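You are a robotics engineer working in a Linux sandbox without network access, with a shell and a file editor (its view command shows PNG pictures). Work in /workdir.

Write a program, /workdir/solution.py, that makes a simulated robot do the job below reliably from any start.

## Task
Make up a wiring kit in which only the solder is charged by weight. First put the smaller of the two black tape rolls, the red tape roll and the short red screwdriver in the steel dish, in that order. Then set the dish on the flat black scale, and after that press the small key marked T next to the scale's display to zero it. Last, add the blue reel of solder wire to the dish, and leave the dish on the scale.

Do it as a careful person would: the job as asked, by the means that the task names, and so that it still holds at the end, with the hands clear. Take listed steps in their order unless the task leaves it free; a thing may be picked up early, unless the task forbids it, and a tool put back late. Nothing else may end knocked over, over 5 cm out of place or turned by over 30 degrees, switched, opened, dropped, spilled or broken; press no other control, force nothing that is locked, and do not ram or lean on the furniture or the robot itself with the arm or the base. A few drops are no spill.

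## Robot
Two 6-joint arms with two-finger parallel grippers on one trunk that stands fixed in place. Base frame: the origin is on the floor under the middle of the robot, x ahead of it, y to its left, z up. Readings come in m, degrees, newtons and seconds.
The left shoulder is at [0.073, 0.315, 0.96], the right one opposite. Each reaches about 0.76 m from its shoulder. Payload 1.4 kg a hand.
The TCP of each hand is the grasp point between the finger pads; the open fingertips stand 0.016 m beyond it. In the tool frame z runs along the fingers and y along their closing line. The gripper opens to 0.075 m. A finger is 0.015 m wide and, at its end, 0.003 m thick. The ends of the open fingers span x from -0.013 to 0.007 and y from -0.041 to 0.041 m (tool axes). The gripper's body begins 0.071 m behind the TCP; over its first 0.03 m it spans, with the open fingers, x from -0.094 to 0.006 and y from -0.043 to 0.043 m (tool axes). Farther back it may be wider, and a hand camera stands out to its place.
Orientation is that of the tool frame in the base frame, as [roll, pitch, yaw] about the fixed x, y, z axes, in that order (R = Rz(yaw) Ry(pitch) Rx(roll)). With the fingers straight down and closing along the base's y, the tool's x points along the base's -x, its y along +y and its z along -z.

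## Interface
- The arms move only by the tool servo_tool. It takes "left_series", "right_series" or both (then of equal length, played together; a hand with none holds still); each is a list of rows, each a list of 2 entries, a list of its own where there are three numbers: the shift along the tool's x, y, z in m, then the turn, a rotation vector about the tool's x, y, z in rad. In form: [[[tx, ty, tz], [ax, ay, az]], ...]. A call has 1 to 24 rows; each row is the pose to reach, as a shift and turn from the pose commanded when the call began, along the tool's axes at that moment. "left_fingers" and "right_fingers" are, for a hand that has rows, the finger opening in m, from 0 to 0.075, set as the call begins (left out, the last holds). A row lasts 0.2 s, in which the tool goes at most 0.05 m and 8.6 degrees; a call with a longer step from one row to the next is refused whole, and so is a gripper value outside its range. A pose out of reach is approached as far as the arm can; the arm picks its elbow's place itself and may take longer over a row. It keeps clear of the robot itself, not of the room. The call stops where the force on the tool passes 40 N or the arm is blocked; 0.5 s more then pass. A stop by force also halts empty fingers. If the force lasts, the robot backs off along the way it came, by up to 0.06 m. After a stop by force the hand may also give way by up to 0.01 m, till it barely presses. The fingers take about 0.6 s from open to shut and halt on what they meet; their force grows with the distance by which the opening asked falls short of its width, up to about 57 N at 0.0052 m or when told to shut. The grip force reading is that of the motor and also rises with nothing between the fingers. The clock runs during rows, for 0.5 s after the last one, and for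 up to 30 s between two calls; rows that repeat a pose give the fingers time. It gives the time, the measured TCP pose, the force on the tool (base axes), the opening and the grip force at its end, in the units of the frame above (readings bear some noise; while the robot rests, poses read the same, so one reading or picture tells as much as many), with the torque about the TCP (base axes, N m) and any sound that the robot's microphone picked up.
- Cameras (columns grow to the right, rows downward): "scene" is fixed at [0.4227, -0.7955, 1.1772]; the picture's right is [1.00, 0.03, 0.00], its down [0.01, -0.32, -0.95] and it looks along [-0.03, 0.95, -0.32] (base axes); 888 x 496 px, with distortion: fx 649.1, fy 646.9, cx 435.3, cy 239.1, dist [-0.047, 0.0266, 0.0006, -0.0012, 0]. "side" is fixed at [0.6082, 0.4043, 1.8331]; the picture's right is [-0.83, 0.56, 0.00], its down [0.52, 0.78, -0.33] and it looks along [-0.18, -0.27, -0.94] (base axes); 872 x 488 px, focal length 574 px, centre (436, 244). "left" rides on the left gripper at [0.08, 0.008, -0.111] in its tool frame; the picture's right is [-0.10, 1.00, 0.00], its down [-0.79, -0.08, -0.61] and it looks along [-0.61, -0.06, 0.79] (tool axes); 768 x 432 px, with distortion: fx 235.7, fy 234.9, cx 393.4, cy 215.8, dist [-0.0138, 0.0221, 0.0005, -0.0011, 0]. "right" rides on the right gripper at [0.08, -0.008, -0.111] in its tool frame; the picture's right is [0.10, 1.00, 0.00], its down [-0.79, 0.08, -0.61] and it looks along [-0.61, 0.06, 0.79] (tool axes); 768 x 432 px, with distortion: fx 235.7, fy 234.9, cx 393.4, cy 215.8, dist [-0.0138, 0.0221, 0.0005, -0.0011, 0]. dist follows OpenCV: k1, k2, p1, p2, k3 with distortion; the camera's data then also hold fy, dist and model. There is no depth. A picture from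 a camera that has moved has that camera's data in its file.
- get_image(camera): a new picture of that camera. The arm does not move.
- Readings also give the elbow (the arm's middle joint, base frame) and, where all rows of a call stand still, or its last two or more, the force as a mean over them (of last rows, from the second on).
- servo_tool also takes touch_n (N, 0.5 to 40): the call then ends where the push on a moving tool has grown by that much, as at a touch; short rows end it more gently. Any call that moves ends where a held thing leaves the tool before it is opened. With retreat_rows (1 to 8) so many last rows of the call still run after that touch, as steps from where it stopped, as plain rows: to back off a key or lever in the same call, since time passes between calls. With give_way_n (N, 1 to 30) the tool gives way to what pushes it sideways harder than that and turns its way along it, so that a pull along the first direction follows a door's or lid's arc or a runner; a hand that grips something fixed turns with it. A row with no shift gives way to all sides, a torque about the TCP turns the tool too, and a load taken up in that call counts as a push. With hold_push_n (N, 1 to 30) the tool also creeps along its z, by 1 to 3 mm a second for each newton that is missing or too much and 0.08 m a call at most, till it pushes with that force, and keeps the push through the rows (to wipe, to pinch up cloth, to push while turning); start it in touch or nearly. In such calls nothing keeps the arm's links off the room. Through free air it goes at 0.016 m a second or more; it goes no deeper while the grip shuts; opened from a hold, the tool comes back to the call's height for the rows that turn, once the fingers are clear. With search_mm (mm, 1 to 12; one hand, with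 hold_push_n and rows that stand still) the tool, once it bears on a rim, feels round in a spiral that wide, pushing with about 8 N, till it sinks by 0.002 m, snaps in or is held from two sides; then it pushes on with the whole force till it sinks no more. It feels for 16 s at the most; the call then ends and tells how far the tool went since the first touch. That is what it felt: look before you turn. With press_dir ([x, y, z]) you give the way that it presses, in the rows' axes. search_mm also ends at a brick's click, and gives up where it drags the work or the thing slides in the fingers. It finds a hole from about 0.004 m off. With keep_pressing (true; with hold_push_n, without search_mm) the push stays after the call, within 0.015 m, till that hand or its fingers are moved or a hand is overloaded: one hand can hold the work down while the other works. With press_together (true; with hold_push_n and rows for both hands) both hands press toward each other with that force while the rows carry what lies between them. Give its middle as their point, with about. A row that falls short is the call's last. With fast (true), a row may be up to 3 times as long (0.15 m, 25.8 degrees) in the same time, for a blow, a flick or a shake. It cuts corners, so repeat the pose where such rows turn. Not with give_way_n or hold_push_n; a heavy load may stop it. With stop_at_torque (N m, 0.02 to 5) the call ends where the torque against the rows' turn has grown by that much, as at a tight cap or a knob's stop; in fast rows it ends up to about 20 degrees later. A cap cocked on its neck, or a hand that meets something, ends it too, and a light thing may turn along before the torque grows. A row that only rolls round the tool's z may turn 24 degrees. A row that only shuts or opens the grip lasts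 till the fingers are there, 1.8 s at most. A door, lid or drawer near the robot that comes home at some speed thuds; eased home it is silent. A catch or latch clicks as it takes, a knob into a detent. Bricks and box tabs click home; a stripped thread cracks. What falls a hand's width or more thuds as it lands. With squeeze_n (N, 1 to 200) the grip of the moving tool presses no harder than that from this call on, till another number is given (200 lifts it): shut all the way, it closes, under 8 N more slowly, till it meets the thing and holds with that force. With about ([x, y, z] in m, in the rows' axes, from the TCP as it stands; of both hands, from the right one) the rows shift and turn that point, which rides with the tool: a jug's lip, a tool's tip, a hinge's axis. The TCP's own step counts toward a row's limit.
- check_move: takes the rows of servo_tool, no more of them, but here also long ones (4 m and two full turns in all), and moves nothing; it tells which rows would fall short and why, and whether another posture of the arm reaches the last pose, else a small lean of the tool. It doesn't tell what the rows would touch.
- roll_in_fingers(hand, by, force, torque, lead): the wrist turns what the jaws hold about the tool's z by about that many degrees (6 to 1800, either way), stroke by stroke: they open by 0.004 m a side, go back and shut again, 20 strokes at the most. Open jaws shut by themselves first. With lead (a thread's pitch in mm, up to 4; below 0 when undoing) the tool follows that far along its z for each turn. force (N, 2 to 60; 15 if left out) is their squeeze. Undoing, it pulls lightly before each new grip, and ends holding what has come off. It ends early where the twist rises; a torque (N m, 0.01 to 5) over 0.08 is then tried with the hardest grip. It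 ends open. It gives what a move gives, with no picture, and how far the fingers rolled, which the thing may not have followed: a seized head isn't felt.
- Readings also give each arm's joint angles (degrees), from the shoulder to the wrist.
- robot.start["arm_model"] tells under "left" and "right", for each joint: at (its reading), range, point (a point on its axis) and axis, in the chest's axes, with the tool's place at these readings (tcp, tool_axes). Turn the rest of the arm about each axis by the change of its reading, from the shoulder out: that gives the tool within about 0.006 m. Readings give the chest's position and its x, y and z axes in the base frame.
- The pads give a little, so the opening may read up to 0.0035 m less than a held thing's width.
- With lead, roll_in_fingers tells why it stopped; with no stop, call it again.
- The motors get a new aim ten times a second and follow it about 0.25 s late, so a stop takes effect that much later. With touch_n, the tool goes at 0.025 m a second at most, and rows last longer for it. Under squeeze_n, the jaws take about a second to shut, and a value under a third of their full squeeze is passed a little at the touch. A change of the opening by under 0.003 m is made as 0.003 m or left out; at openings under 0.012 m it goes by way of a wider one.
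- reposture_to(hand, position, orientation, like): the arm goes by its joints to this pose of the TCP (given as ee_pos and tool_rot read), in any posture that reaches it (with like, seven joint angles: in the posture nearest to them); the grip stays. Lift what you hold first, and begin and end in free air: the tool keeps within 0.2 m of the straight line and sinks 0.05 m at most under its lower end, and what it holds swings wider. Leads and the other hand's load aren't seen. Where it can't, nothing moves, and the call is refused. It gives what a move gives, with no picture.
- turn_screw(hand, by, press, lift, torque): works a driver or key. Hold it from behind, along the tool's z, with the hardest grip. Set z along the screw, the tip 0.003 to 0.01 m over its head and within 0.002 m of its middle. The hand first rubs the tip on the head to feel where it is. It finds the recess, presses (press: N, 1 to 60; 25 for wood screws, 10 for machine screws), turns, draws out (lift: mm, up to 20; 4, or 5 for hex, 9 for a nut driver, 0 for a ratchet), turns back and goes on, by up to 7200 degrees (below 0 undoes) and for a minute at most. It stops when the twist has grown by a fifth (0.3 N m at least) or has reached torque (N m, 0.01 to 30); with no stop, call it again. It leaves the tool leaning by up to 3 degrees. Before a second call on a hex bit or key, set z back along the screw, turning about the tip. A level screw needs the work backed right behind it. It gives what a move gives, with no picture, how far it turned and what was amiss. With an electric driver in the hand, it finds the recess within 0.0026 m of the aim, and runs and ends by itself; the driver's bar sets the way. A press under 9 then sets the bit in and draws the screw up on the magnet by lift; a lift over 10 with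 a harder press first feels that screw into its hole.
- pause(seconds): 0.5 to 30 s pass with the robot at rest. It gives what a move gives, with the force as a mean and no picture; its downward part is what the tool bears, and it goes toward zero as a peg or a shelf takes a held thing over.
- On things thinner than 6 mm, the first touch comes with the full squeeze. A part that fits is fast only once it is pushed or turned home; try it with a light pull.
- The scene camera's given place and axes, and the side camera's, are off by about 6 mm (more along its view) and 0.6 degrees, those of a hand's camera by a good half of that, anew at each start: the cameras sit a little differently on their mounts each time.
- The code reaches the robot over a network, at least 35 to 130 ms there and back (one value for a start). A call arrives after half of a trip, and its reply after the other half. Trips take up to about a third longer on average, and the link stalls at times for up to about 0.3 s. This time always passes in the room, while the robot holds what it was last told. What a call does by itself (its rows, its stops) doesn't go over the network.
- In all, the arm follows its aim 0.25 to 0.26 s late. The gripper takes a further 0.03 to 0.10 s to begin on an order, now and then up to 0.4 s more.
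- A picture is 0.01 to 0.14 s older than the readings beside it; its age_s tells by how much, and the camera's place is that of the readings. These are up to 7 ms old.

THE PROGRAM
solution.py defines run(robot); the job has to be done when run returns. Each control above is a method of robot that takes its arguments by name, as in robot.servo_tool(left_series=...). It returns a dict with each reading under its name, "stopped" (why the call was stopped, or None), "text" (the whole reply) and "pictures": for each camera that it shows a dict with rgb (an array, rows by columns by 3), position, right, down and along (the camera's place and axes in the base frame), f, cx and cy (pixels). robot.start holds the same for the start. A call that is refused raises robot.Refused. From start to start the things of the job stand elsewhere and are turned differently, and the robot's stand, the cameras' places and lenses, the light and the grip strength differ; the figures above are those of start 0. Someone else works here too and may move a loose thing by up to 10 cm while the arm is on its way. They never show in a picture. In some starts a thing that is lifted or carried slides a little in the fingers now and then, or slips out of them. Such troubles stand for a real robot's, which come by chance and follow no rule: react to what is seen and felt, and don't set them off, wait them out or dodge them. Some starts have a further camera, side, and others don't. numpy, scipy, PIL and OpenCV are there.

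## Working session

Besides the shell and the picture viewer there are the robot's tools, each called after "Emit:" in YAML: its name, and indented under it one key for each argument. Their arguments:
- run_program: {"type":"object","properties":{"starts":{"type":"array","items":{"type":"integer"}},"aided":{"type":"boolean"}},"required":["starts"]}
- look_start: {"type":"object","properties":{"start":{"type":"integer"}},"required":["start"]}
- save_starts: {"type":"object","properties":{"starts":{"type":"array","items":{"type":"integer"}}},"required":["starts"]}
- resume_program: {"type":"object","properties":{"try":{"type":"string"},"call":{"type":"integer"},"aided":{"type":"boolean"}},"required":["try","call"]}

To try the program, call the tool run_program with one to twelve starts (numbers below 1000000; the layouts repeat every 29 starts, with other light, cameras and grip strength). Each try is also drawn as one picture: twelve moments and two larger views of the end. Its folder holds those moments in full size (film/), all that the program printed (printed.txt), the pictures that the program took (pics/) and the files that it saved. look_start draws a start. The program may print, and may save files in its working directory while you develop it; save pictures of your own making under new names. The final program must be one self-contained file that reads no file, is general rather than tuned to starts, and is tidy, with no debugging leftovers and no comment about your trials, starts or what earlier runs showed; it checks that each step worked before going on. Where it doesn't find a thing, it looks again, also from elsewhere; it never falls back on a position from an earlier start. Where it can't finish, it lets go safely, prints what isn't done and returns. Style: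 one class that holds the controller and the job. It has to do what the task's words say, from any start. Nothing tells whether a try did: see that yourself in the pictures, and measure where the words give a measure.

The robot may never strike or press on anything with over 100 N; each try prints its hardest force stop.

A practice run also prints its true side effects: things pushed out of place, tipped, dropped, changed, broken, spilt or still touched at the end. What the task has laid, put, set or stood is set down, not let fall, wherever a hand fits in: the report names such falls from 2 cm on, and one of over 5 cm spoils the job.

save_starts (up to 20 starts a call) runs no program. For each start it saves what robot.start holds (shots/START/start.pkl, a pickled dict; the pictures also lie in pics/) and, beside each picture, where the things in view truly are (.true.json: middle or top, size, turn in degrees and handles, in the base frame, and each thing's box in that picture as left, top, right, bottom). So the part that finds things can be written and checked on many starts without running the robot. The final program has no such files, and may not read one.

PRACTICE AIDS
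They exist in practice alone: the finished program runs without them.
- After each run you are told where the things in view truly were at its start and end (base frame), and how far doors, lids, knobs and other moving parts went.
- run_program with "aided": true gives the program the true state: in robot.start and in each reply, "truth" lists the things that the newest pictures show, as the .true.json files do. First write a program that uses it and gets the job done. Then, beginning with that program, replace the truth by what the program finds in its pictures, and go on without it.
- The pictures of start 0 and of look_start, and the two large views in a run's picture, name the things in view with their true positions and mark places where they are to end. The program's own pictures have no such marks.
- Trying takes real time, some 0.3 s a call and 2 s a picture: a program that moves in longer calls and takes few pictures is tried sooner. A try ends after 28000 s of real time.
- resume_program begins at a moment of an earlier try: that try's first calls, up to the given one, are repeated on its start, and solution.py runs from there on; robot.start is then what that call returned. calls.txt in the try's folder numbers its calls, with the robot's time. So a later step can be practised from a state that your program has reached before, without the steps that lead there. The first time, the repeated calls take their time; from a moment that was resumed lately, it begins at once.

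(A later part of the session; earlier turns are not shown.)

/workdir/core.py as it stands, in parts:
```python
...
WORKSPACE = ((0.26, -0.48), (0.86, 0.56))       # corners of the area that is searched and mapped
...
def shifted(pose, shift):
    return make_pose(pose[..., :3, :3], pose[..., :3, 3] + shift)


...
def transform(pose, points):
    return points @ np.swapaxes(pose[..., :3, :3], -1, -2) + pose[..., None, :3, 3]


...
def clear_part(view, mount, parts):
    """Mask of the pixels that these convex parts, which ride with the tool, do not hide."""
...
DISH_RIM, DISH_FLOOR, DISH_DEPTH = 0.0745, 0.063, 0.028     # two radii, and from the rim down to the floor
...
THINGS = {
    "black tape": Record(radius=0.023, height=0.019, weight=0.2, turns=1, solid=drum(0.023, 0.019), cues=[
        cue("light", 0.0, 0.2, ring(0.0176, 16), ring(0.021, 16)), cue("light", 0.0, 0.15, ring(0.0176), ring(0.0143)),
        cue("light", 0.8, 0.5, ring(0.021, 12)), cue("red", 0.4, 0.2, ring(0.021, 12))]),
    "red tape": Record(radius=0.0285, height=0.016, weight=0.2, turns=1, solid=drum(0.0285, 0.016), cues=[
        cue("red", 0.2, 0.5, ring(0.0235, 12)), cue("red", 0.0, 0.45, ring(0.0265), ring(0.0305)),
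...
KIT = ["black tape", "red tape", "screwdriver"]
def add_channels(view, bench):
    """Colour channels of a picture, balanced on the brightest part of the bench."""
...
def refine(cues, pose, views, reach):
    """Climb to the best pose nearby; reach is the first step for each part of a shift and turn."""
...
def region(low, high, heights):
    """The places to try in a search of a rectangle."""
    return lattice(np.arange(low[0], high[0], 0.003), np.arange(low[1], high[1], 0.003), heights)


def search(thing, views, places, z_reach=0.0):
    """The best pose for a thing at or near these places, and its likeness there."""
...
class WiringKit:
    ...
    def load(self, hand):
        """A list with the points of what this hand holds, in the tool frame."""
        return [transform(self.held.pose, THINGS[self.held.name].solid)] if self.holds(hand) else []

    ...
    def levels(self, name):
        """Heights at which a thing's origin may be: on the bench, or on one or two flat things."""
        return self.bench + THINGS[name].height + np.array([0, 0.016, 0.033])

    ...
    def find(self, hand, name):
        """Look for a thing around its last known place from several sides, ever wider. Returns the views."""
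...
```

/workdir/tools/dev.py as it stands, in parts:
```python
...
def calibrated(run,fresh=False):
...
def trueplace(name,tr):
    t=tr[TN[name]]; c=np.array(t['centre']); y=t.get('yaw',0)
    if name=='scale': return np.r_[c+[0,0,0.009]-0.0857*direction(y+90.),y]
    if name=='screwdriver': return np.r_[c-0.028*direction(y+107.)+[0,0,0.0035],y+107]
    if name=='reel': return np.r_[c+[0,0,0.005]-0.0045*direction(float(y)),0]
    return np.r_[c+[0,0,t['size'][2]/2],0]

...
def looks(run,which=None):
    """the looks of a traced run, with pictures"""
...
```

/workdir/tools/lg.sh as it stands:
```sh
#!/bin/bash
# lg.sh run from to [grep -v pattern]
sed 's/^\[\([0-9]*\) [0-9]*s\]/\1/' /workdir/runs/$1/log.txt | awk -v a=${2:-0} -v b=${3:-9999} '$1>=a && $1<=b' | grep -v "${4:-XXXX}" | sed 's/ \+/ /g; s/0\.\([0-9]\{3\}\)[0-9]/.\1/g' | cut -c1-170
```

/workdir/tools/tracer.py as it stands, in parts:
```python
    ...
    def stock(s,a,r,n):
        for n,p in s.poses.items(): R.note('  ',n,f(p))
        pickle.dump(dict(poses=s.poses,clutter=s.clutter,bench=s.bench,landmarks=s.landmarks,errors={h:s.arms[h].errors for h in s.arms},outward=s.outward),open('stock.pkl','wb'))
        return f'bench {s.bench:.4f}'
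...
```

```bash
cd /workdir && bash tools/lg.sh 019_start74 100 9999 'settle\|fingers\|travel\|lower\|>approach\|>pick\|>set_down\|look\|search dish\|confirm\|>find' | cut -c1-120 | head -90; echo; bash tools/lg.sh 019_start71 100 200 'settle\|fingers\|travel\|lower\|>approach\|>pick\|>set_down\|look\|search dish\|confirm\|>find' | cut -c1-120 | head -50
```

```text
100 refine dish [.413,.339,.793 y0 t-1,1] 0.40 shift [-1. 2.4 0. ]
108 >inspect_dish left
112 find left dish -> <2> [.413,.338,.793 y0 t-1,1]
112 refine black tape [.358,.362,.758 y-0 t0,-0] 0.40 shift [ 4.2 -1.3 0. ]
112 search black tape [.393,.299,.799 y0 t0,0] 0.41 views 2
112 refine red tape [.361,.345,.742 y-0 t0,-0] 0.23 shift [ 0.4 -4.8 0. ]
112 search red tape [.399,.332,.795 y0 t0,0] 0.34 views 2
112 refine screwdriver [.362,.357,.771 y-54 t0,0] 0.41 shift [ 8.1 -5.7 0. ]
112 search screwdriver [.369,.347,.778 y-61 t0,0] 0.64 views 2
114 search red tape [.358,.315,.799 y0 t0,0] 0.38 views 1
116 search red tape [.537,.305,.766 y0 t0,0] 0.48 views 2
118 search red tape [.542,.305,.766 y0 t0,0] 0.48 views 3
120 search red tape [.542,.305,.766 y0 t0,0] 0.46 views 4
122 search red tape [.542,.305,.766 y0 t0,0] 0.49 views 5
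122 find RAISED the red tape is not to be seen
122 inspect_dish RAISED the red tape is not to be seen
122 put_in_dish RAISED the red tape is not to be seen
122 PRINT Mishap: the red tape is not to be seen
122 >recover 
124 >inspect_dish left
128 find left dish -> <2> [.414,.338,.793 y0 t-1,1]
128 refine black tape [.359,.363,.758 y-0 t0,-0] 0.43 shift [0.6 1.2 0. ]
128 search black tape [.366,.349,.798 y0 t0,0] 0.45 views 2
128 refine screwdriver [.369,.349,.778 y-62 t0,-0] 0.72 shift [-0.1 2.1 0. ]
173 search red tape [.545,.304,.757 y0 t0,0] 0.53 views 19
173 >put_in_dish red tape
173 plan_grasp red tape -> left (.540,.308,.765 h-30 lean32 tilt-0) .075 
176 refine red tape [.543,.301,.757 y0 t0,0] 0.35 shift [-2. -3.2 0. ]
178 search red tape [.548,.303,.757 y0 t0,0] 0.61 views 1
181 search red tape [.545,.303,.766 y0 t0,0] 0.60 views 2
181 find left red tape -> <2> [.545,.303,.766 y0 t0,0]
181 plan_grasp red tape -> left (.539,.305,.774 h-20 lean32 tilt0) .075 
186 refine red tape [.538,.307,.766 y0 t0,0] 0.40 shift [-7.3 4. 0. ]
188 search red tape [.543,.305,.766 y0 t0,0] 0.58 views 1
191 search red tape [.545,.304,.766 y0 t0,0] 0.60 views 2
191 find left red tape -> <2> [.545,.304,.766 y0 t0,0]
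191 plan_grasp red tape -> left (.539,.306,.774 h-20 lean32 tilt0) .075 
196 refine red tape [.538,.306,.766 y0 t0,0] 0.38 shift [-7.4 2. 0. ]
203 plan_release <(36, 4, 4)> -> left (.410,.362,.788 h60 lean32 tilt-0) .066 
207 refine dish [.413,.337,.793 y0 t-1,1] 0.68 shift [-0.6 -0.5 0. ]
216 >inspect_dish left
220 find left dish -> <2> [.415,.339,.793 y0 t-1,1]
220 refine black tape [.362,.364,.758 y-0 t0,-0] 0.45 shift [1.6 0. 0. ]
220 refine red tape [.421,.369,.781 y80 t-0,-0] 0.47 shift [ 6. -1.4 0. ]
220 refine screwdriver [.370,.347,.778 y-63 t0,-0] 0.79 shift [-1. -3. 0.]
220 >move_dish 
220 plan_pinch -> left (.458,.287,.785 h45 lean30 tilt-16) .030 
224 refine dish [.411,.338,.793 y0 t-1,1] 0.52 shift [-3.8 -1.1 0. ]
232 plan_release <(6, 36, 4, 4)> scale -> left (.401,-.202,.803 h-76 lean31 tilt-17) .014 
238 refine ? [.573,-.157,.768 y107 t0,0] 0.52 shift [ 1.8 -1. 0. ]
255 >inspect_dish left
260 find left dish -> <2> [.477,-.177,.811 y-120 t1,0]
260 refine black tape [.524,-.143,.776 y-120 t0,-0] 0.45 shift [-0.3 0.4 0. ]
260 refine red tape [.499,-.198,.798 y-40 t0,0] 0.31 shift [-0.5 -0.9 0. ]
260 search red tape [.500,-.174,.798 y0 t0,0] 0.40 views 2
260 refine screwdriver [.500,-.140,.796 y178 t0,-0] 0.63 shift [-6.8 2.1 0. ]
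260 >zero_scale 
260 plan_press -> right (.552,-.104,.787 h105 lean0 tilt8) 0 
266 refine scale [.573,-.159,.768 y107 t0,0] 0.86 shift [ 1.6 -2.8 0. ]
278 refine scale [.575,-.157,.768 y109 t0,0] 0.86 shift [2.4 1.4 0. ]
278 >put_in_dish reel
278 plan_grasp reel -> right (.454,.044,.770 h-30 lean24 tilt-0) .072 
283 refine reel [.456,.043,.777 y-30 t0,0] 0.49 shift [-3. 1.7 0. ]
285 search reel [.460,.040,.777 y-30 t0,0] 0.94 views 1
287 search reel [.459,.041,.777 y-30 t0,0] 0.93 views 2
287 find right reel -> <2> [.459,.041,.777 y-30 t0,0]
287 plan_grasp reel -> right (.454,.044,.770 h-30 lean24 tilt-0) .072 
291 refine reel [.456,.043,.777 y-30 t0,0] 0.50 shift [-3.2 1.7 0. ]
310 plan_release <(36, 4, 4)> -> right (.434,-.178,.801 h0 lean24 tilt0) .062 
314 refine dish [.473,-.179,.811 y-120 t1,0] 0.36 shift [-4.5 0. 0. ]
318 find right dish -> <2> [.467,-.191,.811 y-120 t1,0]
318 plan_release <(36, 4, 4)> -> right (.423,-.190,.801 h0 lean24 tilt0) .062 
321 refine dish [.466,-.190,.811 y-120 t1,0] 0.64 shift [-1.1 1.6 0. ]
329 >inspect_dish right
334 find right dish -> <2> [.465,-.189,.811 y-120 t1,0]
334 refine black tape [.512,-.150,.776 y-120 t0,-0] 0.41 shift [-1.3 4.6 0. ]
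334 search black tape [.489,-.187,.815 y0 t0,0] 0.86 views 2
334 refine red tape [.496,-.202,.798 y-40 t0,0] 0.46 shift [8.7 8.3 0. ]
334 refine screwdriver [.496,-.146,.796 y-175 t0,-0] 0.67 shift [7.6 5.7 0. ]
334 refine reel [.432,-.188,.811 y0 t-0,0] 0.72 shift [ 3.9 -0.6 0. ]
335 PRINT The wiring kit is made up.

114 plan_release <(36, 4, 4)> -> left (.427,.299,.797 h90 lean8 tilt-0) .066 
118 refine dish [.423,.271,.800 y-0 t0,-2] 0.79 shift [ 1.3 -0.2 0. ]
126 >inspect_dish left
130 find left dish -> <2> [.422,.271,.800 y-0 t0,-2]
130 refine black tape [.458,.257,.791 y-50 t-0,0] 0.83 shift [ 0.1 -0.2 0. ]
130 refine red tape [.426,.303,.789 y50 t0,0] 0.76 shift [-1.7 -0.1 0. ]
130 >put_in_dish screwdriver
130 plan_grasp screwdriver -> left (.698,.242,.779 h9 lean39 tilt9) .047 
134 refine screwdriver [.701,.241,.768 y9 t0,0] 0.40 shift [ 0.2 -0.4 0. ]
143 plan_release <(6, 4, 4)> -> left (.426,.306,.814 h-46 lean40 tilt9) .036 
147 refine dish [.424,.271,.800 y-0 t0,-2] 0.67 shift [ 1.7 -0.8 0. ]
160 >inspect_dish left
164 find left dish -> <2> [.422,.271,.800 y-0 t0,-2]
164 refine black tape [.459,.257,.791 y-50 t-0,0] 0.75 shift [0.4 0.3 0. ]
164 refine red tape [.426,.302,.789 y50 t0,0] 0.40 shift [ 1. -0.6 0. ]
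164 search red tape [.424,.302,.789 y0 t0,0] 0.41 views 2
164 refine screwdriver [.423,.307,.802 y-46 t0,-0] 0.67 shift [-0.9 2.3 0. ]
164 >move_dish 
164 plan_pinch -> left (.355,.283,.791 h74 lean32 tilt16) .030 
167 refine dish [.425,.272,.800 y-0 t0,-2] 0.56 shift [3.4 0.6 0. ]
175 plan_release <(6, 36, 4, 4)> scale -> left (.390,-.160,.809 h34 lean32 tilt16) .016 
181 refine ? [.492,-.308,.777 y25 t0,0] 0.51 shift [-1.9 2.8 0. ]
195 >inspect_dish left
200 find left dish -> <2> [.434,-.219,.820 y-40 t-1,-2]
200 refine black tape [.449,-.250,.810 y-90 t0,0] 0.40 shift [-4. 3.4 0. ]
200 search black tape [.413,-.251,.809 y0 t0,0] 0.91 views 2
200 refine red tape [.456,-.202,.809 y10 t0,0] 0.27 shift [-1.5 -4.2 0. ]
200 search red tape [.467,-.207,.809 y0 t0,0] 0.35 views 2
200 refine screwdriver [.461,-.191,.822 y-78 t0,-0] 0.57 shift [3.7 1. 0. ]
```

```bash
cd /workdir && cat tools/lk.py; cat tools/mv.py; cat tools/dev.py
```

```text
import sys; sys.path[:0]=['/workdir/tools']
from dev import *
# lk.py run cols scale i j k ...
W=looks(sys.argv[1],[int(a) for a in sys.argv[4:]]); mont([drawn(v) for v in W],int(sys.argv[2]),'/workdir/view/a.png',float(sys.argv[3]),[f'#{v.n} call {v.call}' for v in W])
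import sys,pickle,numpy as np
# mv.py run [min mm] [name filter]: calls at which things moved
L=pickle.load(open(f'/workdir/runs/{sys.argv[1]}/log.pkl','rb')); last={}; th=float(sys.argv[2]) if len(sys.argv)>2 else 4
for i,(n,k,r) in enumerate(L):
    for t in r.get('truth') or []:
        nm=t['name']
        if nm=='insulating tape': nm='black' if max(t['size'][:2])<0.05 else 'red'
        if 'string' in nm or 'pliers handle' in nm or 'button' in nm: continue
        if len(sys.argv)>3:
            if not any(w in nm for w in sys.argv[3].split(',')): continue
        elif nm in('black','red','short screwdriver','solder reel','steel parts dish'): continue
        c=np.array(t['centre'])*1e3
        if nm in last and np.linalg.norm(c-last[nm][1])>th: print(f'{last[nm][2]}->{i}',nm,(c-last[nm][1]).round(),c.round(),'tilt',t.get('tilt')); last[nm]=[i,c,i]
        last.setdefault(nm,[i,c,i])[2]=i
import sys, time, pickle, glob, os; sys.path[:0]=['/workdir','/workdir/tools']
import core; from core import *
from hook import *; from mont import mont
np.set_printoptions(linewidth=200,suppress=True,precision=1)
def surveyed(run):
    R=Replay(run); k=WiringKit(R); return R,k,k.survey(0)
class Dry:
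    """kinematic stand-in: checks row limits and reach"""
    class Refused(Exception): pass
    def __init__(s,start):
        s.start=start; s.r=dict(start); s.k=WiringKit(s); s.cmd={h:s.k.reading(h) for h in SIDES}; s.path=[]
    def servo_tool(s,**k):
        s.r=dict(s.r,stopped=None,text='')
        for h in SIDES:
            if h+'_series' not in k: continue
            rows=np.array(k[h+'_series']); assert 1<=len(rows)<=24
            P=s.cmd[h]@make_pose(Rotation.from_rotvec(rows[:,1]).as_matrix(),rows[:,0]); A=np.concatenate([[s.cmd[h]],P]); d=difference(A[1:],A[:-1])
            assert norm(d[:,:3],axis=1).max()<0.05 and np.degrees(norm(d[:,3:],axis=1).max())<8.6,(norm(d[:,:3],axis=1).max(),np.degrees(norm(d[:,3:],axis=1).max()))
            q,m=inverse(s.k.arms[h],P)
            if m.min()<0: print('OUT OF REACH',h,m.min(),P[m.argmin(),:3,3])
            s.cmd[h]=P[-1]; s.path+=[(h,p) for p in P]
            s.r[h+'_ee_pos']=P[-1,:3,3]; s.r[h+'_tool_rot']=Rotation.from_matrix(P[-1,:3,:3]).as_euler('xyz',degrees=True); s.r[h+'_joint angles']=np.insert(np.degrees(q[-1]),2,0)
        return s.r
def calibrated(run,fresh=False):
    f=run+'/cal.pkl'; R=Replay(run); k=WiringKit(R); V=k.survey(0)
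    if os.path.exists(f) and not fresh:
        poses,errs,k.landmarks=pickle.load(open(f,'rb'))
        for h in errs: k.arms[h].errors=errs[h]
        for v,p in zip(V,poses): v.pose=p; v.clear=clear_part(v,nudged(v.mount,errs[v.hand][12:]),gripper_parts(OPEN))
    else:
        k.calibrate(V); pickle.dump(([v.pose for v in V],{h:a.errors for h,a in k.arms.items()},k.landmarks),open(f,'wb'))
    return R,k,V
def later(R,k):
    """remaining looks of a run"""
    out=[]
    while R.i<R.stop:
        n,kw,r=R.L[R.i+1]
        if n=='get_image':
            v=k.look(kw['camera']); v.call=R.i; v.truth=dict(R.truth); out.append(v)
        else: k.reply=getattr(R,n)()
    return out
def bgr(v): return v.rgb[...,::-1].copy()
def up(im): return np.ascontiguousarray(np.swapaxes(im,0,1)[::-1,::-1])
TN={'black tape':'black tape','red tape':'red tape','screwdriver':'short screwdriver','reel':'solder reel','dish':'steel parts dish','scale':'kitchen scale'}
def trueplace(name,tr):
    t=tr[TN[name]]; c=np.array(t['centre']); y=t.get('yaw',0)
    if name=='scale': return np.r_[c+[0,0,0.009]-0.0857*direction(y+90.),y]
    if name=='screwdriver': return np.r_[c-0.028*direction(y+107.)+[0,0,0.0035],y+107]
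    if name=='reel': return np.r_[c+[0,0,0.005]-0.0045*direction(float(y)),0]
    return np.r_[c+[0,0,t['size'][2]/2],0]

def pl(pose): return np.r_[pose[:3,3],bearing(pose[:3,0])]
def perr(pose,tp):
    e=(pl(pose)-tp)*[1e3,1e3,1e3,1]; e[3]=wrapped(e[3]); return e
def looks(run,which=None):
    """the looks of a traced run, with pictures"""
    run=run if '/' in run else '/workdir/runs/'+run
    Ls=pickle.load(open(run+'/looks.pkl','rb')); F=sorted([f for f in glob.glob(run+'/pics/*.png') if not os.path.basename(f).startswith('000')],key=lambda f:int(os.path.basename(f).split('_')[0]))
    off=len(F)-Ls[-1]['index']; out=[]
    for i in (range(len(Ls)) if which is None else which):
        v=Record(**Ls[i]); v.rgb=cv2.imread(F[v.index-1])[...,::-1].copy(); v.n=i
        v.clear=clear_part(v,nudged(v.mount,v.errors[12:]),gripper_parts(v.gap)+v.load); add_channels(v,v.bench); out.append(v)
    return out
def drawn(v,mask=True,things=True):
    im=bgr(v)
    if mask: cv2.drawContours(im,cv2.findContours(np.uint8(v.clear<0.5),cv2.RETR_LIST,cv2.CHAIN_APPROX_NONE)[0],-1,(255,255,0),1)
    for n,p in (v.poses.items() if things else []):
        if v.held and v.held.name==n: p=v.tool@v.held.pose
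        th=THINGS[n]; pts={'scale':np.r_[box_edge(.03,.012,0,0),[KEY],SCALE_MIDDLE+box_edge(*SCALE_HALF,0,0)],'screwdriver':np.r_[handle_side(1,0),handle_side(-1,0)]}.get(n,ring(th.radius,24))
        for q in project(v,transform(p,pts)): cv2.circle(im,np.int32(q.round()),1,(255,0,255),-1)
    return im
def joint_log(run,hand):
    """call, rows, commanded joints (per row), read joints"""
    L=pickle.load(open(f'/workdir/runs/{run}/log.pkl','rb')); k=WiringKit(Record(start=L[0][2])); arm=k.arms[hand]; cmd=arm.command; out=[]
    for i,(n,kw,r) in enumerate(L):
        if n not in('servo_tool','pause'): continue
        k.reply=r
        if n=='pause': P=cmd[None]
        elif hand+'_series' not in kw: continue
        else:
            rows=np.array(kw[hand+'_series']); P=cmd@make_pose(Rotation.from_rotvec(rows[:,1]).as_matrix(),rows[:,0])
        rd=k.reading(hand); cmd=rd if r['stopped'] or 'out of reach' in r['text'] else P[-1]
        q=np.degrees(inverse(arm,np.r_[P,[rd]])[0]); out.append(Record(call=i,c=q[:-1],q=q[-1],raw=np.degrees(k.angles(hand)),t=r['time_s'],reading=rd,command=cmd,reply=r))
    return out,arm
```

```bash
cd /workdir && bash tools/lg.sh 019_start74 44 110 'settle\|travel\|>approach\|>pick\|>set_down\|confirm' | cut -c1-130
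```

```text
45 search black tape [.537,.318,.782 y0 t0,0] 0.78 views 19
45 search screwdriver [.692,.312,.764 y8 t0,0] 0.71 views 19
45 search red tape [.544,.305,.765 y0 t0,0] 0.56 views 19
45 search scale [.571,-.156,.768 y107 t0,0] 0.72 views 19
45 search reel [.459,.041,.777 y-30 t0,0] 0.83 views 19
45 search dish [.596,.293,.817 y0 t0,0] 0.51 views 19
45 refine dish [.596,.293,.817 y0 t-1,1] 0.52 shift [0. 0.1 0.1]
45 black tape [.537,.318,.782 y0 t0,0]
45 screwdriver [.692,.312,.764 y8 t0,0]
45 red tape [.544,.305,.765 y0 t0,0]
45 scale [.571,-.156,.768 y107 t0,0]
45 reel [.459,.041,.777 y-30 t0,0]
45 dish [.596,.293,.817 y0 t-1,1]
45 take_stock -> bench .750
45 >put_in_dish screwdriver
45 plan_grasp screwdriver -> left (.689,.313,.776 h8 lean36 tilt10) .047 
48 fingers left .047 -> gap .047 0.0
50 look left -> #0 s7 q3=37 res=[ 1.8 1. 0.6 0.1 -0.1 0. ]
50 refine screwdriver [.686,.311,.764 y8 t0,0] 0.49 shift [-5.9 -1.2 0. ]
50 >find left screwdriver
53 look left -> #1 s19 q3=54 res=[-2.1 0.8 -2.1 0. 0.2 0.1]
53 search screwdriver [.696,.310,.764 y7 t0,0] 0.79 views 1
56 look left -> #2 s17 q3=47 res=[ 3.6 -2.6 1.2 -0.2 -0.1 0.1]
56 search screwdriver [.695,.311,.764 y5 t0,0] 0.69 views 2
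56 find left screwdriver -> <2> [.695,.311,.764 y5 t0,0]
56 plan_grasp screwdriver -> left (.692,.312,.776 h10 lean36 tilt10) .047 
59 fingers left .047 -> gap .047 0.0
61 look left -> #3 s10 q3=39 res=[ 4.4 -1.8 -1.7 0. -0. -0.3]
61 refine screwdriver [.688,.312,.764 y5 t0,0] 0.48 shift [-6.9 0.3 0. ]
70 lower left (.692,.312,.776 h10 lean36 tilt10) .020 -> .001 
71 fingers left .030 -> gap .029 0.1
72 fingers left .026 -> gap .025 0.0
73 fingers left 0 -> gap 0.022 50.5
74 plan_release <(6, 4, 4)> -> left (.537,.323,.805 h-64 lean36 tilt10) .034 
79 look left -> #4 s5 q3=54 res=[ 1.8 -5.2 0.4 -0.1 0.1 0. ]
79 refine dish [.595,.297,.817 y0 t-1,1] 0.34 shift [-1.1 3.4 0. ]
79 >find left dish
82 look left -> #5 s34 q3=75 res=[ 3. -2.9 0.7 -0.3 -0.2 0. ]
82 search dish [.482,.281,.817 y0 t0,0] 0.62 views 1
84 look left -> #6 s1 q3=119 res=[ 0.1 -1.9 0.8 -0.1 -0.1 -0.2]
84 search dish [.475,.290,.826 y0 t0,0] 0.54 views 2
87 look left -> #7 s10 q3=123 res=[ 0.8 1.8 2. 0.3 -0.2 0.2]
87 search dish [.410,.338,.793 y0 t0,0] 0.64 views 3
87 find left dish -> <3> [.410,.338,.793 y0 t-1,1]
87 plan_release <(6, 4, 4)> -> left (.351,.368,.782 h-64 lean36 tilt10) .033 
91 look left -> #8 s0 q3=112 res=[-0. -0.1 0.1 -0. -0. -0. ]
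91 refine dish [.410,.339,.793 y0 t-1,1] 0.41 shift [0.2 1.4 0. ]
91 >find left dish
93 look left -> #9 s2 q3=112 res=[ 0.2 -0.4 0.7 -0. -0.1 -0. ]
93 search dish [.411,.343,.793 y0 t0,0] 0.57 views 1
96 look left -> #10 s3 q3=133 res=[ 1.3 1.5 2.4 0.1 -0.3 0.2]
96 search dish [.414,.337,.793 y0 t0,0] 0.58 views 2
96 find left dish -> <2> [.414,.337,.793 y0 t-1,1]
96 plan_release <(6, 4, 4)> -> left (.355,.367,.782 h-64 lean36 tilt10) .033 
100 look left -> #11 s0 q3=112 res=[-0.2 -0.5 0.3 -0. -0. -0. ]
100 refine dish [.413,.339,.793 y0 t-1,1] 0.40 shift [-1. 2.4 0. ]
104 lower left (.355,.367,.780 h-64 lean36 tilt10) .012 -> .017 
106 fingers left .033 -> gap .033 0.0
108 fingers left .075 -> gap .074 0.0
108 >inspect_dish left
108 >find left dish
110 look left -> #12 s9 q3=93 res=[ 0.7 0.5 -0. 0. -0. 0.1]
110 search dish [.413,.338,.793 y0 t0,0] 0.73 views 1
```

```bash
cd /workdir && cat > /tmp/bz.py <<'EOF'
import sys; sys.path[:0]=['/workdir/tools']
from dev import *
import re
for d in sorted(glob.glob('runs/01[4-9]_start*')):
    if not os.path.exists(d+'/stock.pkl') or not os.path.exists(d+'/log.txt'): continue
    S=pickle.load(open(d+'/stock.pkl','rb')); z=np.unique(S['landmarks'].points,axis=0)[:,2]
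    g=np.arange(0.72,0.8,0.0005); dens=np.exp(-((z[:,None]-g)/0.002)**2).sum(0)
    sc={m[0]:m[1] for m in re.findall(r'search ([a-z ]+) \[.*\] ([0-9.]+) views 19',open(d+'/log.txt').read())[:6]}
    print(d[5:],f'bench {S["bench"]:.4f} mode {g[dens.argmax()]-S["bench"]:+.4f} med {np.median(z)-S["bench"]:+.4f} n={len(z)}',' '.join(f'{n[:3]} {sc.get(n)} {(S["poses"][n][2,3]-THINGS[n].height-S["bench"])*1e3:+.0f}' for n in THINGS))
EOF
python3 /tmp/bz.py
```

```text
014_start0 bench 0.7547 mode +0.0043 med +0.0165 n=312 bla 0.82 +15 red 0.58 -2 scr 0.77 -2 ree 0.91 -1 dis 0.74 +2 sca 0.79 +1
014_start1 bench 0.7563 mode +0.0047 med +0.0161 n=298 bla 0.80 +16 red 0.58 -0 scr 0.75 -1 ree 0.88 -0 dis 0.76 +3 sca 0.84 +0
014_start19 bench 0.7554 mode +0.0186 med +0.0152 n=252 bla 0.81 +16 red 0.57 -1 scr 0.78 -1 ree 0.85 -1 dis 0.77 +1 sca 0.85 +1
014_start3 bench 0.7581 mode +0.0099 med +0.0140 n=316 bla 0.80 +17 red 0.56 -0 scr 0.76 -1 ree 0.89 -2 dis 0.71 +2 sca 0.81 +0
015_start0 bench 0.7537 mode +0.0043 med +0.0180 n=290 bla 0.80 +16 red 0.58 -0 scr 0.75 -0 ree 0.91 -1 dis 0.72 +3 sca 0.79 +0
015_start3 bench 0.7557 mode +0.0023 med +0.0139 n=296 bla 0.80 +17 red 0.55 -0 scr 0.75 -2 ree 0.88 -0 dis 0.71 +0 sca 0.81 +1
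015_start34 bench 0.7653 mode +0.0022 med +0.0130 n=264 bla 0.85 +16 red 0.59 -0 scr 0.80 -3 ree 0.90 -2 dis 0.73 +0 sca 0.86 +3
015_start35 bench 0.7545 mode +0.0025 med +0.0154 n=319 bla 0.79 +14 red 0.57 -3 scr 0.75 -1 ree 0.82 -2 dis 0.74 +1 sca 0.81 +1
015_start41 bench 0.7562 mode +0.0033 med +0.0158 n=282 bla 0.78 +15 red 0.56 -1 scr 0.76 -2 ree 0.84 -2 dis 0.75 +1 sca 0.77 +4
015_start46 bench 0.7558 mode +0.0287 med +0.0166 n=140 bla 0.67 +12 red 0.51 -3 scr 0.74 +0 ree 0.78 -0 dis 0.65 -1 sca 0.82 +1
015_start47 bench 0.7609 mode +0.0046 med +0.0131 n=336 bla 0.82 +15 red 0.56 -0 scr 0.77 -3 ree 0.85 -2 dis 0.73 +0 sca 0.78 +3
015_start52 bench 0.7578 mode +0.0192 med +0.0190 n=240 bla 0.70 +16 red 0.52 -1 scr 0.73 -2 ree 0.87 -1 dis 0.68 +2 sca 0.86 +1
018_start47 bench 0.7609 mode +0.0031 med +0.0162 n=325 bla 0.82 +16 red 0.55 -1 scr 0.77 -3 ree 0.85 -1 dis 0.73 +1 sca 0.78 +4
018_start62 bench 0.7607 mode +0.0038 med +0.0138 n=162 bla 0.68 +17 red 0.53 +0 scr 0.72 -0 ree 0.82 -4 dis 0.67 +3 sca 0.78 -3
018_start66 bench 0.7619 mode +0.0041 med +0.0147 n=322 bla 0.85 +15 red 0.57 -0 scr 0.80 -1 ree 0.90 -3 dis 0.77 +0 sca 0.84 +2
018_start68 bench 0.7678 mode +0.0197 med +0.0198 n=286 bla 0.78 +17 red 0.57 -0 scr 0.76 -2 ree 0.92 -3 dis 0.70 +0 sca 0.79 +2
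018_start69 bench 0.7604 mode +0.0196 med +0.0173 n=293 bla 0.80 +15 red 0.56 -0 scr 0.79 -1 ree 0.82 +0 dis 0.74 -1 sca 0.82 +2
018_start71 bench 0.7566 mode +0.0194 med +0.0178 n=261 bla 0.77 +15 red 0.54 -1 scr 0.77 -2 ree 0.76 -2 dis 0.75 +1 sca 0.84 +1
018_start72 bench 0.7523 mode +0.0032 med +0.0140 n=249 bla 0.81 +15 red 0.56 -2 scr 0.79 -1 ree 0.90 -3 dis 0.72 +1 sca 0.69 +1
018_start73 bench 0.7500 mode +0.0160 med +0.0139 n=250 bla 0.66 +15 red 0.55 -1 scr 0.71 +0 ree 0.78 -1 dis 0.65 +2 sca 0.80 -0
018_start77 bench 0.7551 mode +0.0194 med +0.0128 n=227 bla 0.78 +14 red 0.57 -3 scr 0.74 -2 ree 0.84 -0 dis 0.77 +0 sca 0.84 +2
018_start83 bench 0.7609 mode +0.0206 med +0.0168 n=231 bla 0.81 +16 red 0.58 -1 scr 0.79 -2 ree 0.93 -0 dis 0.81 +0 sca 0.82 +3
018_start84 bench 0.7541 mode +0.0039 med +0.0129 n=228 bla 0.80 +14 red 0.56 -0 scr 0.79 -0 ree 0.88 -3 dis 0.74 +1 sca 0.78 +0
019_start47 bench 0.7556 mode +0.0019 med +0.0134 n=304 bla 0.80 +15 red 0.55 -1 scr 0.75 -2 ree 0.85 -1 dis 0.71 +1 sca 0.77 +4
019_start60 bench 0.7526 mode +0.0184 med +0.0156 n=315 bla 0.85 +15 red 0.59 -1 scr 0.76 -1 ree 0.88 -2 dis 0.75 +1 sca 0.83 +1
019_start71 bench 0.7570 mode +0.0030 med +0.0185 n=300 bla 0.77 +16 red 0.53 -1 scr 0.76 -2 ree 0.76 -1 dis 0.76 +1 sca 0.84 +2
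019_start73 bench 0.7498 mode +0.0157 med +0.0149 n=226 bla 0.65 +13 red 0.53 -1 scr 0.66 +0 ree 0.73 -0 dis 0.66 +1 sca 0.79 -0
019_start74 bench 0.7508 mode -0.0018 med +0.0108 n=253 bla 0.78 +12 red 0.56 -2 scr 0.71 +1 ree 0.83 -1 dis 0.51 +23 sca 0.72 -1
019_start84 bench 0.7558 mode +0.0162 med +0.0149 n=225 bla 0.80 +15 red 0.56 -0 scr 0.78 +0 ree 0.88 -4 dis 0.74 +0 sca 0.78 -2
```

```bash
cd /workdir && cat > /tmp/bz.py <<'EOF'
import sys; sys.path[:0]=['/workdir/tools']
from dev import *
out=[]
for d in sorted(glob.glob('runs/01[4-9]_start*')):
    if not os.path.exists(d+'/stock.pkl') or not os.path.exists(d+'/log.txt'): continue
    S=pickle.load(open(d+'/stock.pkl','rb')); P=S['landmarks'].points; z=P[:,2]
    out.append((np.percentile(z,[5,10,15,20,25,30])-S['bench'])*1e3)
out=np.array(out); print(out.mean(0),out.std(0),out.min(0),out.max(0))
EOF
python3 /tmp/bz.py; python3 - <<'EOF'
import sys; sys.path[:0]=['/workdir/tools']
from dev import *
os.chdir('/workdir')
R,k,V=calibrated('runs/019_start74')
print(len(V))
b=np.percentile(k.landmarks.points[:,2],15); print(b)
for bench in (0.76,0.755,0.75,0.745):
    k.bench=bench
    for v in V: add_channels(v,bench)
    t=time.time(); p,s=search(THINGS['dish'],V,region(*WORKSPACE,k.levels('dish')[:2]),0.003); print(bench,p[:3,3]*1e3,s,time.time()-t)
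EOF
```

```text
[-1.3  0.9  2.3  3.6  5.2  7. ] [1.7 1.5 1.6 1.5 1.6 1.8] [-7.2 -4.  -2.3 -1.2  0.1  2. ] [ 1.6  2.9  4.7  5.7  7.8 10.1]
19
0.7487197646237082
0.76 [596.6 293.9 817. ] 0.5102859657194171 4.006666660308838
0.755 [415.7 336.8 793.7] 0.7411594387866084 3.9609222412109375
0.75 [415.7 336.8 793.8] 0.7409647726879701 4.110033988952637
0.745 [415.7 336.8 793.8] 0.7411581760783431 4.051637649536133
```

```bash
cd /workdir && cat > /tmp/insp.py <<'EOF'
import sys; sys.path[:0]=['/workdir/tools']
from dev import *
import re
from multiprocessing import Pool
# events: the last two looks of every find(dish) inside inspect_dish
def events(run):
    out=[]; cur=None
    for l in open(f'/workdir/runs/{run}/log.txt'):
        if '>inspect_dish' in l: cur=[]
        elif cur is not None:
            m=re.search(r'look \w+ -> #(\d+)',l)
            if m: cur.append(int(m[1]))
            if re.search(r' find (left|right) dish',l):
                m=re.search(r'\[([-.0-9]+),([-.0-9]+),([-.0-9]+) y(-?\d+) t(-?\d+),(-?\d+)\]',l)
                out.append((cur,np.array(m.groups(),float))); cur=None
    return out
def one(run):
    res=[]
    for idx,d in events(run):
        V=looks(run,idx); tr=V[-1].truth
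        for v in V: v.channels=None
        res.append(dict(run=run,idx=idx,dish=d,truth=tr,poses=V[-1].poses,bench=V[-1].bench))
    return res
if __name__=='__main__':
    runs=[os.path.basename(d) for d in sorted(glob.glob('/workdir/runs/01[589]_start*')) if os.path.exists(d+'/looks.pkl')]
    with Pool(3) as p: E=sum(p.map(one,runs),[])
    pickle.dump(E,open('/workdir/events.pkl','wb')); print(len(E))
    e=E[5]; print(e['truth'].keys()); print(e['truth']['red tape'])
EOF
nproc; time python3 /tmp/insp.py
```

```text
2multiprocessing.pool.RemoteTraceback: 
"""
Traceback (most recent call last):
  File "/tmp/insp.py", line 20, in one
    V=looks(run,idx); tr=V[-1].truth
                         ~^^^^
IndexError: list index out of range
"""

The above exception was the direct cause of the following exception:

Traceback (most recent call last):
  File "/tmp/insp.py", line 26, in <module>
    with Pool(3) as p: E=sum(p.map(one,runs),[])
                             ~~~~~^^^^^^^^^^
IndexError: list index out of range

real	0m0.817s
user	0m0.897s
sys	0m0.126s
```

```bash
cd /workdir && sed -i 's/        V=looks(run,idx); tr/        if not idx: continue\n        V=looks(run,idx); tr/; s/Pool(3)/Pool(2)/' /tmp/insp.py && time python3 /tmp/insp.py
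```

```text
0Traceback (most recent call last):
  File "/tmp/insp.py", line 29, in <module>
    e=E[5]; print(e['truth'].keys()); print(e['truth']['red tape'])
      ~^^^
IndexError: list index out of range

real	0m0.651s
user	0m0.789s
sys	0m0.061s
```

```bash
cd /workdir && sed -i 's/look \\w+ -> #/look \\w+ +-> +#/' /tmp/insp.py && time python3 /tmp/insp.py
```

```text
119
dict_keys(['black tape', 'steel parts dish', 'red tape', 'short screwdriver', 'kitchen scale', 'kitchen scale tare button', 'solder reel', 'handle rest', 'string offcut', 'guitar string', 'soldering iron', 'guitar neck', 'sixth tuner key', 'large screwdriver', 'fifth tuner key', 'long-nose pliers', 'long-nose pliers handle', 'tape scrap', 'fourth tuner key', 'third tuner key', 'pin puller', 'second tuner key', 'lid', 'iron stand', 'slip-joint pliers', 'slip-joint pliers handle', 'alcohol bottle', 'cloth tape', 'long spring', 'flux jar', 'drilling block', 'gauge block', 'glue tube', 'glue cap', 'bit holder', 'short spring', 'screwdriver bit', 'tip cleaner', 'bag of cable'])
{'name': 'insulating tape', 'centre': [0.396, -0.35, 0.8], 'size': [0.057, 0.057, 0.016], 'yaw': 72.0, 'tilt': 0, 'foot_top_z': [0.792, 0.808], 'call': 201}
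real	0m10.717s
user	0m18.875s
sys	0m1.105s
```

```bash
cd /workdir && cat > /tmp/insp2.py <<'EOF'
import sys; sys.path[:0]=['/workdir/tools']
from dev import *
from multiprocessing import Pool
cv2.setNumThreads(1)
E=pickle.load(open('/workdir/events.pkl','rb'))
ORDER=KIT+['reel']
def hide(V,pts):
    for v in V: v.clear=v.clear*clear_part(v,v.pose,[pts])
def one(e):
    V=looks(e['run'],e['idx']); P=dict(e['poses']); d=P['dish'].copy(); sh=e['dish'][:3]-d[:3,3]; d[:3,3]+=sh
    inside=[n for n in ORDER if norm((P[n]-P['dish'])[:2,3])<DISH_RIM-0.01]
    tr=e['truth']; td=trueplace('dish',tr)[:3]; out=[]
    for n in inside: P[n]=shifted(P[n],sh)
    plain={n:refine(THINGS[n].cues,P[n],V,[.003,.003,0,0,0,.1*(THINGS[n].turns>1)]) for n in inside}
    for n in ORDER[::-1]:
        th=THINGS[n]; rel=trueplace(n,tr)[:3]-td
        places=region([-DISH_FLOOR]*2,[DISH_FLOOR]*2,th.height-DISH_DEPTH+np.array([0,0.014])); places=places[norm(places[:,:2],axis=1)<DISH_FLOOR-th.radius+0.01]
        sp,ss=search(th,V,transform(d,places))
        if n in inside:
            p,s=refine(th.cues,P[n],V,[.003,.003,0,0,0,.1*(th.turns>1)])
            er=lambda q:norm((q[:3,3]-d[:3,3]-rel)[:2])*1e3
            out.append((e['run'],e['idx'][-1],n,len(inside),norm(rel[:2])<0.07,plain[n][1],er(plain[n][0]),s,er(p),ss,er(sp),rel[2]*1e3))
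            hide(V,transform(sp if ss>max(.55,s+.05) else p,th.solid[:84] if n=='screwdriver' else th.solid[:600]))
        else: out.append((e['run'],e['idx'][-1],n,len(inside),None,0,0,0,0,ss,0,0))
    return out
if __name__=='__main__':
    with Pool(2) as p: O=sum(p.map(one,E),[])
    pickle.dump(O,open('/tmp/O.pkl','wb'))
EOF
time python3 /tmp/insp2.py; cat > /tmp/insp3.py <<'EOF'
import pickle,numpy as np
np.set_printoptions(precision=2,suppress=True,linewidth=200)
O=pickle.load(open('/tmp/O.pkl','rb'))
for n in ['black tape','red tape','screwdriver','reel']:
    A=np.array([o[5:] for o in O if o[2]==n and o[4]]); 
    print(n,len(A),'plain',np.percentile(A[:,0],[0,5,25,50]),'masked',np.percentile(A[:,2],[0,5,25,50]),'err',np.percentile(A[:,3],[50,90,100]))
    N=[o[9] for o in O if o[2]==n and o[4] is None]
    if N: print('   negatives',len(N),np.percentile(N,[50,90,100]))
for o in O:
    if o[4] is not None and (not o[4] or o[8]>9 or o[7]<0.36): print(o[0],o[1],o[2],o[3],o[4],np.array(o[5:]))
EOF
python3 /tmp/insp3.py
```

```text
black tape 117 plain [0.4  0.45 0.7  0.77] masked [0.42 0.51 0.73 0.82] err [ 1.18  6.69 48.53]
red tape 90 plain [0.27 0.29 0.35 0.42] masked [0.23 0.29 0.41 0.48] err [ 1.65  6.18 23.24]
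   negatives 23 [0.15 0.15 0.17]
screwdriver 69 plain [0.32 0.47 0.55 0.62] masked [0.32 0.44 0.54 0.62] err [11.72 35.51 91.73]
   negatives 46 [0.32 0.6  0.64]
reel 22 plain [0.25 0.43 0.66 0.74] masked [0.25 0.43 0.66 0.74] err [ 1.84  8.49 52.01]
   negatives 97 [0.17 0.21 0.25]
015_start3 11 screwdriver 3 True [ 0.66 11.6   0.66 11.6   0.65 11.52  3.5 ]
015_start34 11 screwdriver 3 True [ 0.76 10.68  0.76 10.68  0.77 10.44  2.5 ]
015_start34 15 screwdriver 3 True [ 0.7  13.03  0.7  13.03  0.7  13.13  2.5 ]
015_start35 11 screwdriver 3 True [0.82 9.18 0.82 9.18 0.82 9.86 2.5 ]
015_start35 18 screwdriver 3 True [ 0.46 61.77  0.46 61.77  0.62 81.03  3.5 ]
015_start35 18 red tape 3 True [  0.33   9.34   0.32   3.6    0.37   0.98 -12.  ]
015_start35 18 black tape 3 True [ 0.43 20.    0.43 20.    0.76  1.15 -9.5 ]
015_start35 26 screwdriver 4 True [ 0.6  42.99  0.6  42.99  0.67 65.96  2.5 ]
015_start35 26 red tape 4 True [  0.33   7.91   0.39  11.91   0.51  45.8  -12.  ]
015_start46 11 screwdriver 3 True [0.67 9.68 0.67 9.68 0.66 9.85 2.5 ]
015_start46 18 screwdriver 3 True [ 0.63 10.01  0.63 10.01  0.65  9.57  3.5 ]
015_start47 11 screwdriver 3 True [ 0.66 10.17  0.66 10.17  0.67  5.45  2.5 ]
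015_start47 25 screwdriver 3 True [ 0.53 10.73  0.53 10.73  0.62 30.44  2.5 ]
015_start52 15 screwdriver 3 True [ 0.57 11.21  0.57 11.21  0.58 13.59  2.5 ]
015_start52 22 screwdriver 3 True [ 0.64 12.01  0.64 12.01  0.67 21.54  2.5 ]
015_start52 29 screwdriver 4 True [ 0.59 20.41  0.59 20.41  0.66 28.41  2.5 ]
018_start62 15 screwdriver 3 True [ 0.54 13.64  0.54 13.64  0.6  11.71  2.5 ]
018_start62 22 screwdriver 3 True [0.57 9.98 0.57 9.98 0.74 0.84 2.5 ]
018_start66 14 screwdriver 3 True [ 0.67 11.04  0.67 11.04  0.66 14.58  3.5 ]
018_start66 18 screwdriver 3 True [ 0.54 12.55  0.54 12.55  0.64 23.32  2.5 ]
018_start66 24 screwdriver 4 True [ 0.63 23.47  0.63 23.47  0.63 23.33  2.5 ]
018_start68 18 screwdriver 3 True [ 0.62 13.96  0.62 13.96  0.63 12.51  2.5 ]
018_start68 24 screwdriver 4 True [ 0.58  9.73  0.58  9.73  0.62 17.69  2.5 ]
018_start68 24 red tape 4 True [  0.34   5.25   0.32   0.89   0.42   3.82 -12.  ]
018_start69 11 screwdriver 3 True [ 0.69 11.82  0.69 11.82  0.7   8.84  2.5 ]
018_start69 15 screwdriver 3 True [ 0.57 11.03  0.57 11.03  0.67 20.5   2.5 ]
018_start69 21 screwdriver 4 True [ 0.6  29.32  0.6  29.32  0.62 34.91  2.5 ]
018_start69 21 red tape 4 True [  0.29   1.67   0.36   2.06   0.41  38.35 -12.  ]
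018_start71 11 screwdriver 3 True [ 0.74 12.08  0.74 12.08  0.74 11.65  2.5 ]
018_start71 15 screwdriver 3 True [ 0.64 14.2   0.64 14.2   0.65 29.93  2.5 ]
018_start71 21 reel 4 True [ 0.25 52.01  0.25 52.01  0.29 11.02 -1.  ]
018_start71 21 screwdriver 4 True [ 0.55 34.1   0.32 33.64  0.61 41.84  2.5 ]
018_start71 21 red tape 4 True [  0.28   7.05   0.26   4.91   0.42  28.74 -12.  ]
018_start72 15 screwdriver 3 True [ 0.6  12.16  0.6  12.16  0.67 28.35  2.5 ]
018_start72 15 red tape 3 True [  0.33   3.58   0.31   3.37   0.36  29.52 -12.  ]
018_start72 24 screwdriver 4 True [ 0.62 30.77  0.62 30.77  0.7  20.41  2.5 ]
018_start73 12 screwdriver 3 True [ 0.7   9.87  0.7   9.87  0.74 15.64  5.5 ]
018_start73 16 screwdriver 3 False [  0.05 316.05   0.05 316.05   0.06 370.23 -46.5 ]
018_start73 16 red tape 3 False [  0.13 505.6    0.13 503.16   0.14 551.15 -42.  ]
018_start73 16 black tape 3 True [ 0.43 36.08  0.47 33.64  0.73  4.27 -9.5 ]
018_start73 27 screwdriver 4 False [  0.05 315.71   0.06 318.15   0.15 359.24 -46.5 ]
018_start73 27 red tape 4 False [  0.15 509.78   0.14 503.85   0.15 540.83 -42.  ]
018_start77 11 screwdriver 3 True [ 0.6  11.75  0.6  11.75  0.82  3.56  3.5 ]
018_start77 15 screwdriver 3 True [ 0.54 12.68  0.54 12.68  0.65 27.15  2.5 ]
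018_start77 15 red tape 3 True [  0.34   1.14   0.32   6.68   0.36  25.4  -12.  ]
018_start77 25 red tape 4 True [  0.31   2.77   0.3    3.23   0.38  38.26 -12.  ]
018_start83 11 screwdriver 3 True [ 0.66 52.04  0.66 52.04  0.65 52.3   6.5 ]
018_start83 15 screwdriver 3 True [ 0.65 11.35  0.65 11.35  0.65 13.49  2.5 ]
018_start83 25 reel 4 True [ 0.5  10.9   0.5  10.9   0.63  7.16  8.  ]
018_start83 25 screwdriver 4 True [ 0.6  12.52  0.6  12.52  0.62 41.61  3.5 ]
018_start84 8 black tape 2 True [  0.48  17.08   0.5   16.67   0.94   0.76 -10.5 ]
018_start84 16 screwdriver 3 False [  0.05 112.28   0.05 112.28   0.06 149.1  -45.5 ]
018_start84 16 red tape 3 False [  0.13 177.2    0.13 176.26   0.15 194.57 -24.  ]
018_start84 25 screwdriver 3 False [  0.05 112.29   0.05 112.29   0.09  96.28 -45.5 ]
018_start84 25 red tape 3 False [  0.12 193.96   0.13 193.55   0.13 209.03 -24.  ]
019_start47 11 screwdriver 3 True [ 0.52 11.99  0.52 11.99  0.64  1.83  2.5 ]
019_start47 15 screwdriver 3 True [  0.43  91.73   0.43  91.73   0.7   19.25 -14.5 ]
019_start47 21 reel 4 True [ 0.43  9.07  0.43  9.07  0.58  6.38 10.  ]
019_start47 21 screwdriver 4 True [  0.64  21.11   0.61  19.77   0.61 105.39 -13.5 ]
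019_start60 11 screwdriver 3 True [0.68 9.29 0.68 9.29 0.67 9.7  2.5 ]
019_start60 15 screwdriver 3 True [ 0.63 13.9   0.63 13.9   0.62  8.75  2.5 ]
019_start60 24 screwdriver 4 True [ 0.52 14.71  0.52 14.71  0.64 11.9   2.5 ]
019_start60 24 red tape 4 True [  0.28   2.27   0.31   1.42   0.4   37.96 -12.  ]
019_start60 31 screwdriver 4 True [ 0.51 14.78  0.51 14.78  0.67  6.05  2.5 ]
019_start60 31 red tape 4 True [  0.31   1.63   0.29   8.2    0.4   22.46 -12.  ]
019_start60 33 screwdriver 4 True [ 0.64 11.72  0.64 11.72  0.65 12.    2.5 ]
019_start71 11 screwdriver 3 True [ 0.67 10.97  0.67 10.97  0.63 17.27  2.5 ]
019_start71 15 screwdriver 3 True [ 0.57 58.94  0.57 58.94  0.67 68.55 19.5 ]
019_start71 15 red tape 3 True [  0.27  18.     0.26  12.57   0.47  20.91 -12.  ]
019_start71 15 black tape 3 True [ 0.4  36.04  0.42 35.93  0.91  0.66 -9.5 ]
019_start71 22 screwdriver 3 True [ 0.56 61.17  0.56 61.17  0.67 77.68 19.5 ]
019_start71 22 red tape 3 True [  0.27  18.85   0.26  22.14   0.39   1.5  -12.  ]
019_start71 24 screwdriver 3 True [ 0.32 58.88  0.32 58.88  0.58 34.45 19.5 ]
019_start71 24 red tape 3 True [  0.29  21.72   0.23  23.24   0.36  16.03 -12.  ]
019_start73 11 screwdriver 3 True [0.78 9.42 0.78 9.42 0.75 9.49 2.5 ]
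019_start73 15 screwdriver 3 True [ 0.67 10.57  0.67 10.57  0.71  7.08  2.5 ]
019_start73 27 screwdriver 4 True [ 0.51 11.99  0.51 11.99  0.62 37.7   2.5 ]
019_start73 27 red tape 4 True [  0.29   0.63   0.29   3.39   0.42  36.71 -12.  ]
019_start74 13 screwdriver 3 True [  0.41  12.38   0.41  12.38   0.64   2.11 -15.5 ]
019_start74 13 red tape 3 False [  0.23 185.41   0.16 193.85   0.19 158.74 -28.  ]
019_start74 13 black tape 3 False [  0.4  180.73   0.38 184.22   0.44 145.12  -8.5 ]
019_start74 20 red tape 3 False [  0.26 184.33   0.15 187.83   0.2  151.58 -28.  ]
019_start74 20 black tape 3 False [  0.43 180.49   0.43 182.88   0.45 168.1   -8.5 ]
019_start74 30 black tape 3 True [ 0.45 47.38  0.51 48.53  0.65 16.77  7.5 ]
019_start74 34 red tape 3 True [  0.31  11.26   0.31  11.26   0.4   12.34 -12.  ]
019_start74 34 black tape 3 True [ 0.45 41.89  0.49 41.81  0.63 40.08  7.5 ]
019_start74 46 black tape 4 True [ 0.41 44.79  0.55 44.36  0.77  0.82  7.5 ]
019_start84 11 screwdriver 3 True [ 0.74 15.    0.74 15.    0.73 24.38  5.5 ]
019_start84 15 screwdriver 3 True [ 0.56 13.8   0.56 13.8   0.65 25.08  2.5 ]
019_start84 21 screwdriver 4 True [ 0.69 17.67  0.69 17.67  0.69 14.5   2.5 ]
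real	0m54.719s
user	1m38.656s
sys	0m1.173s
```

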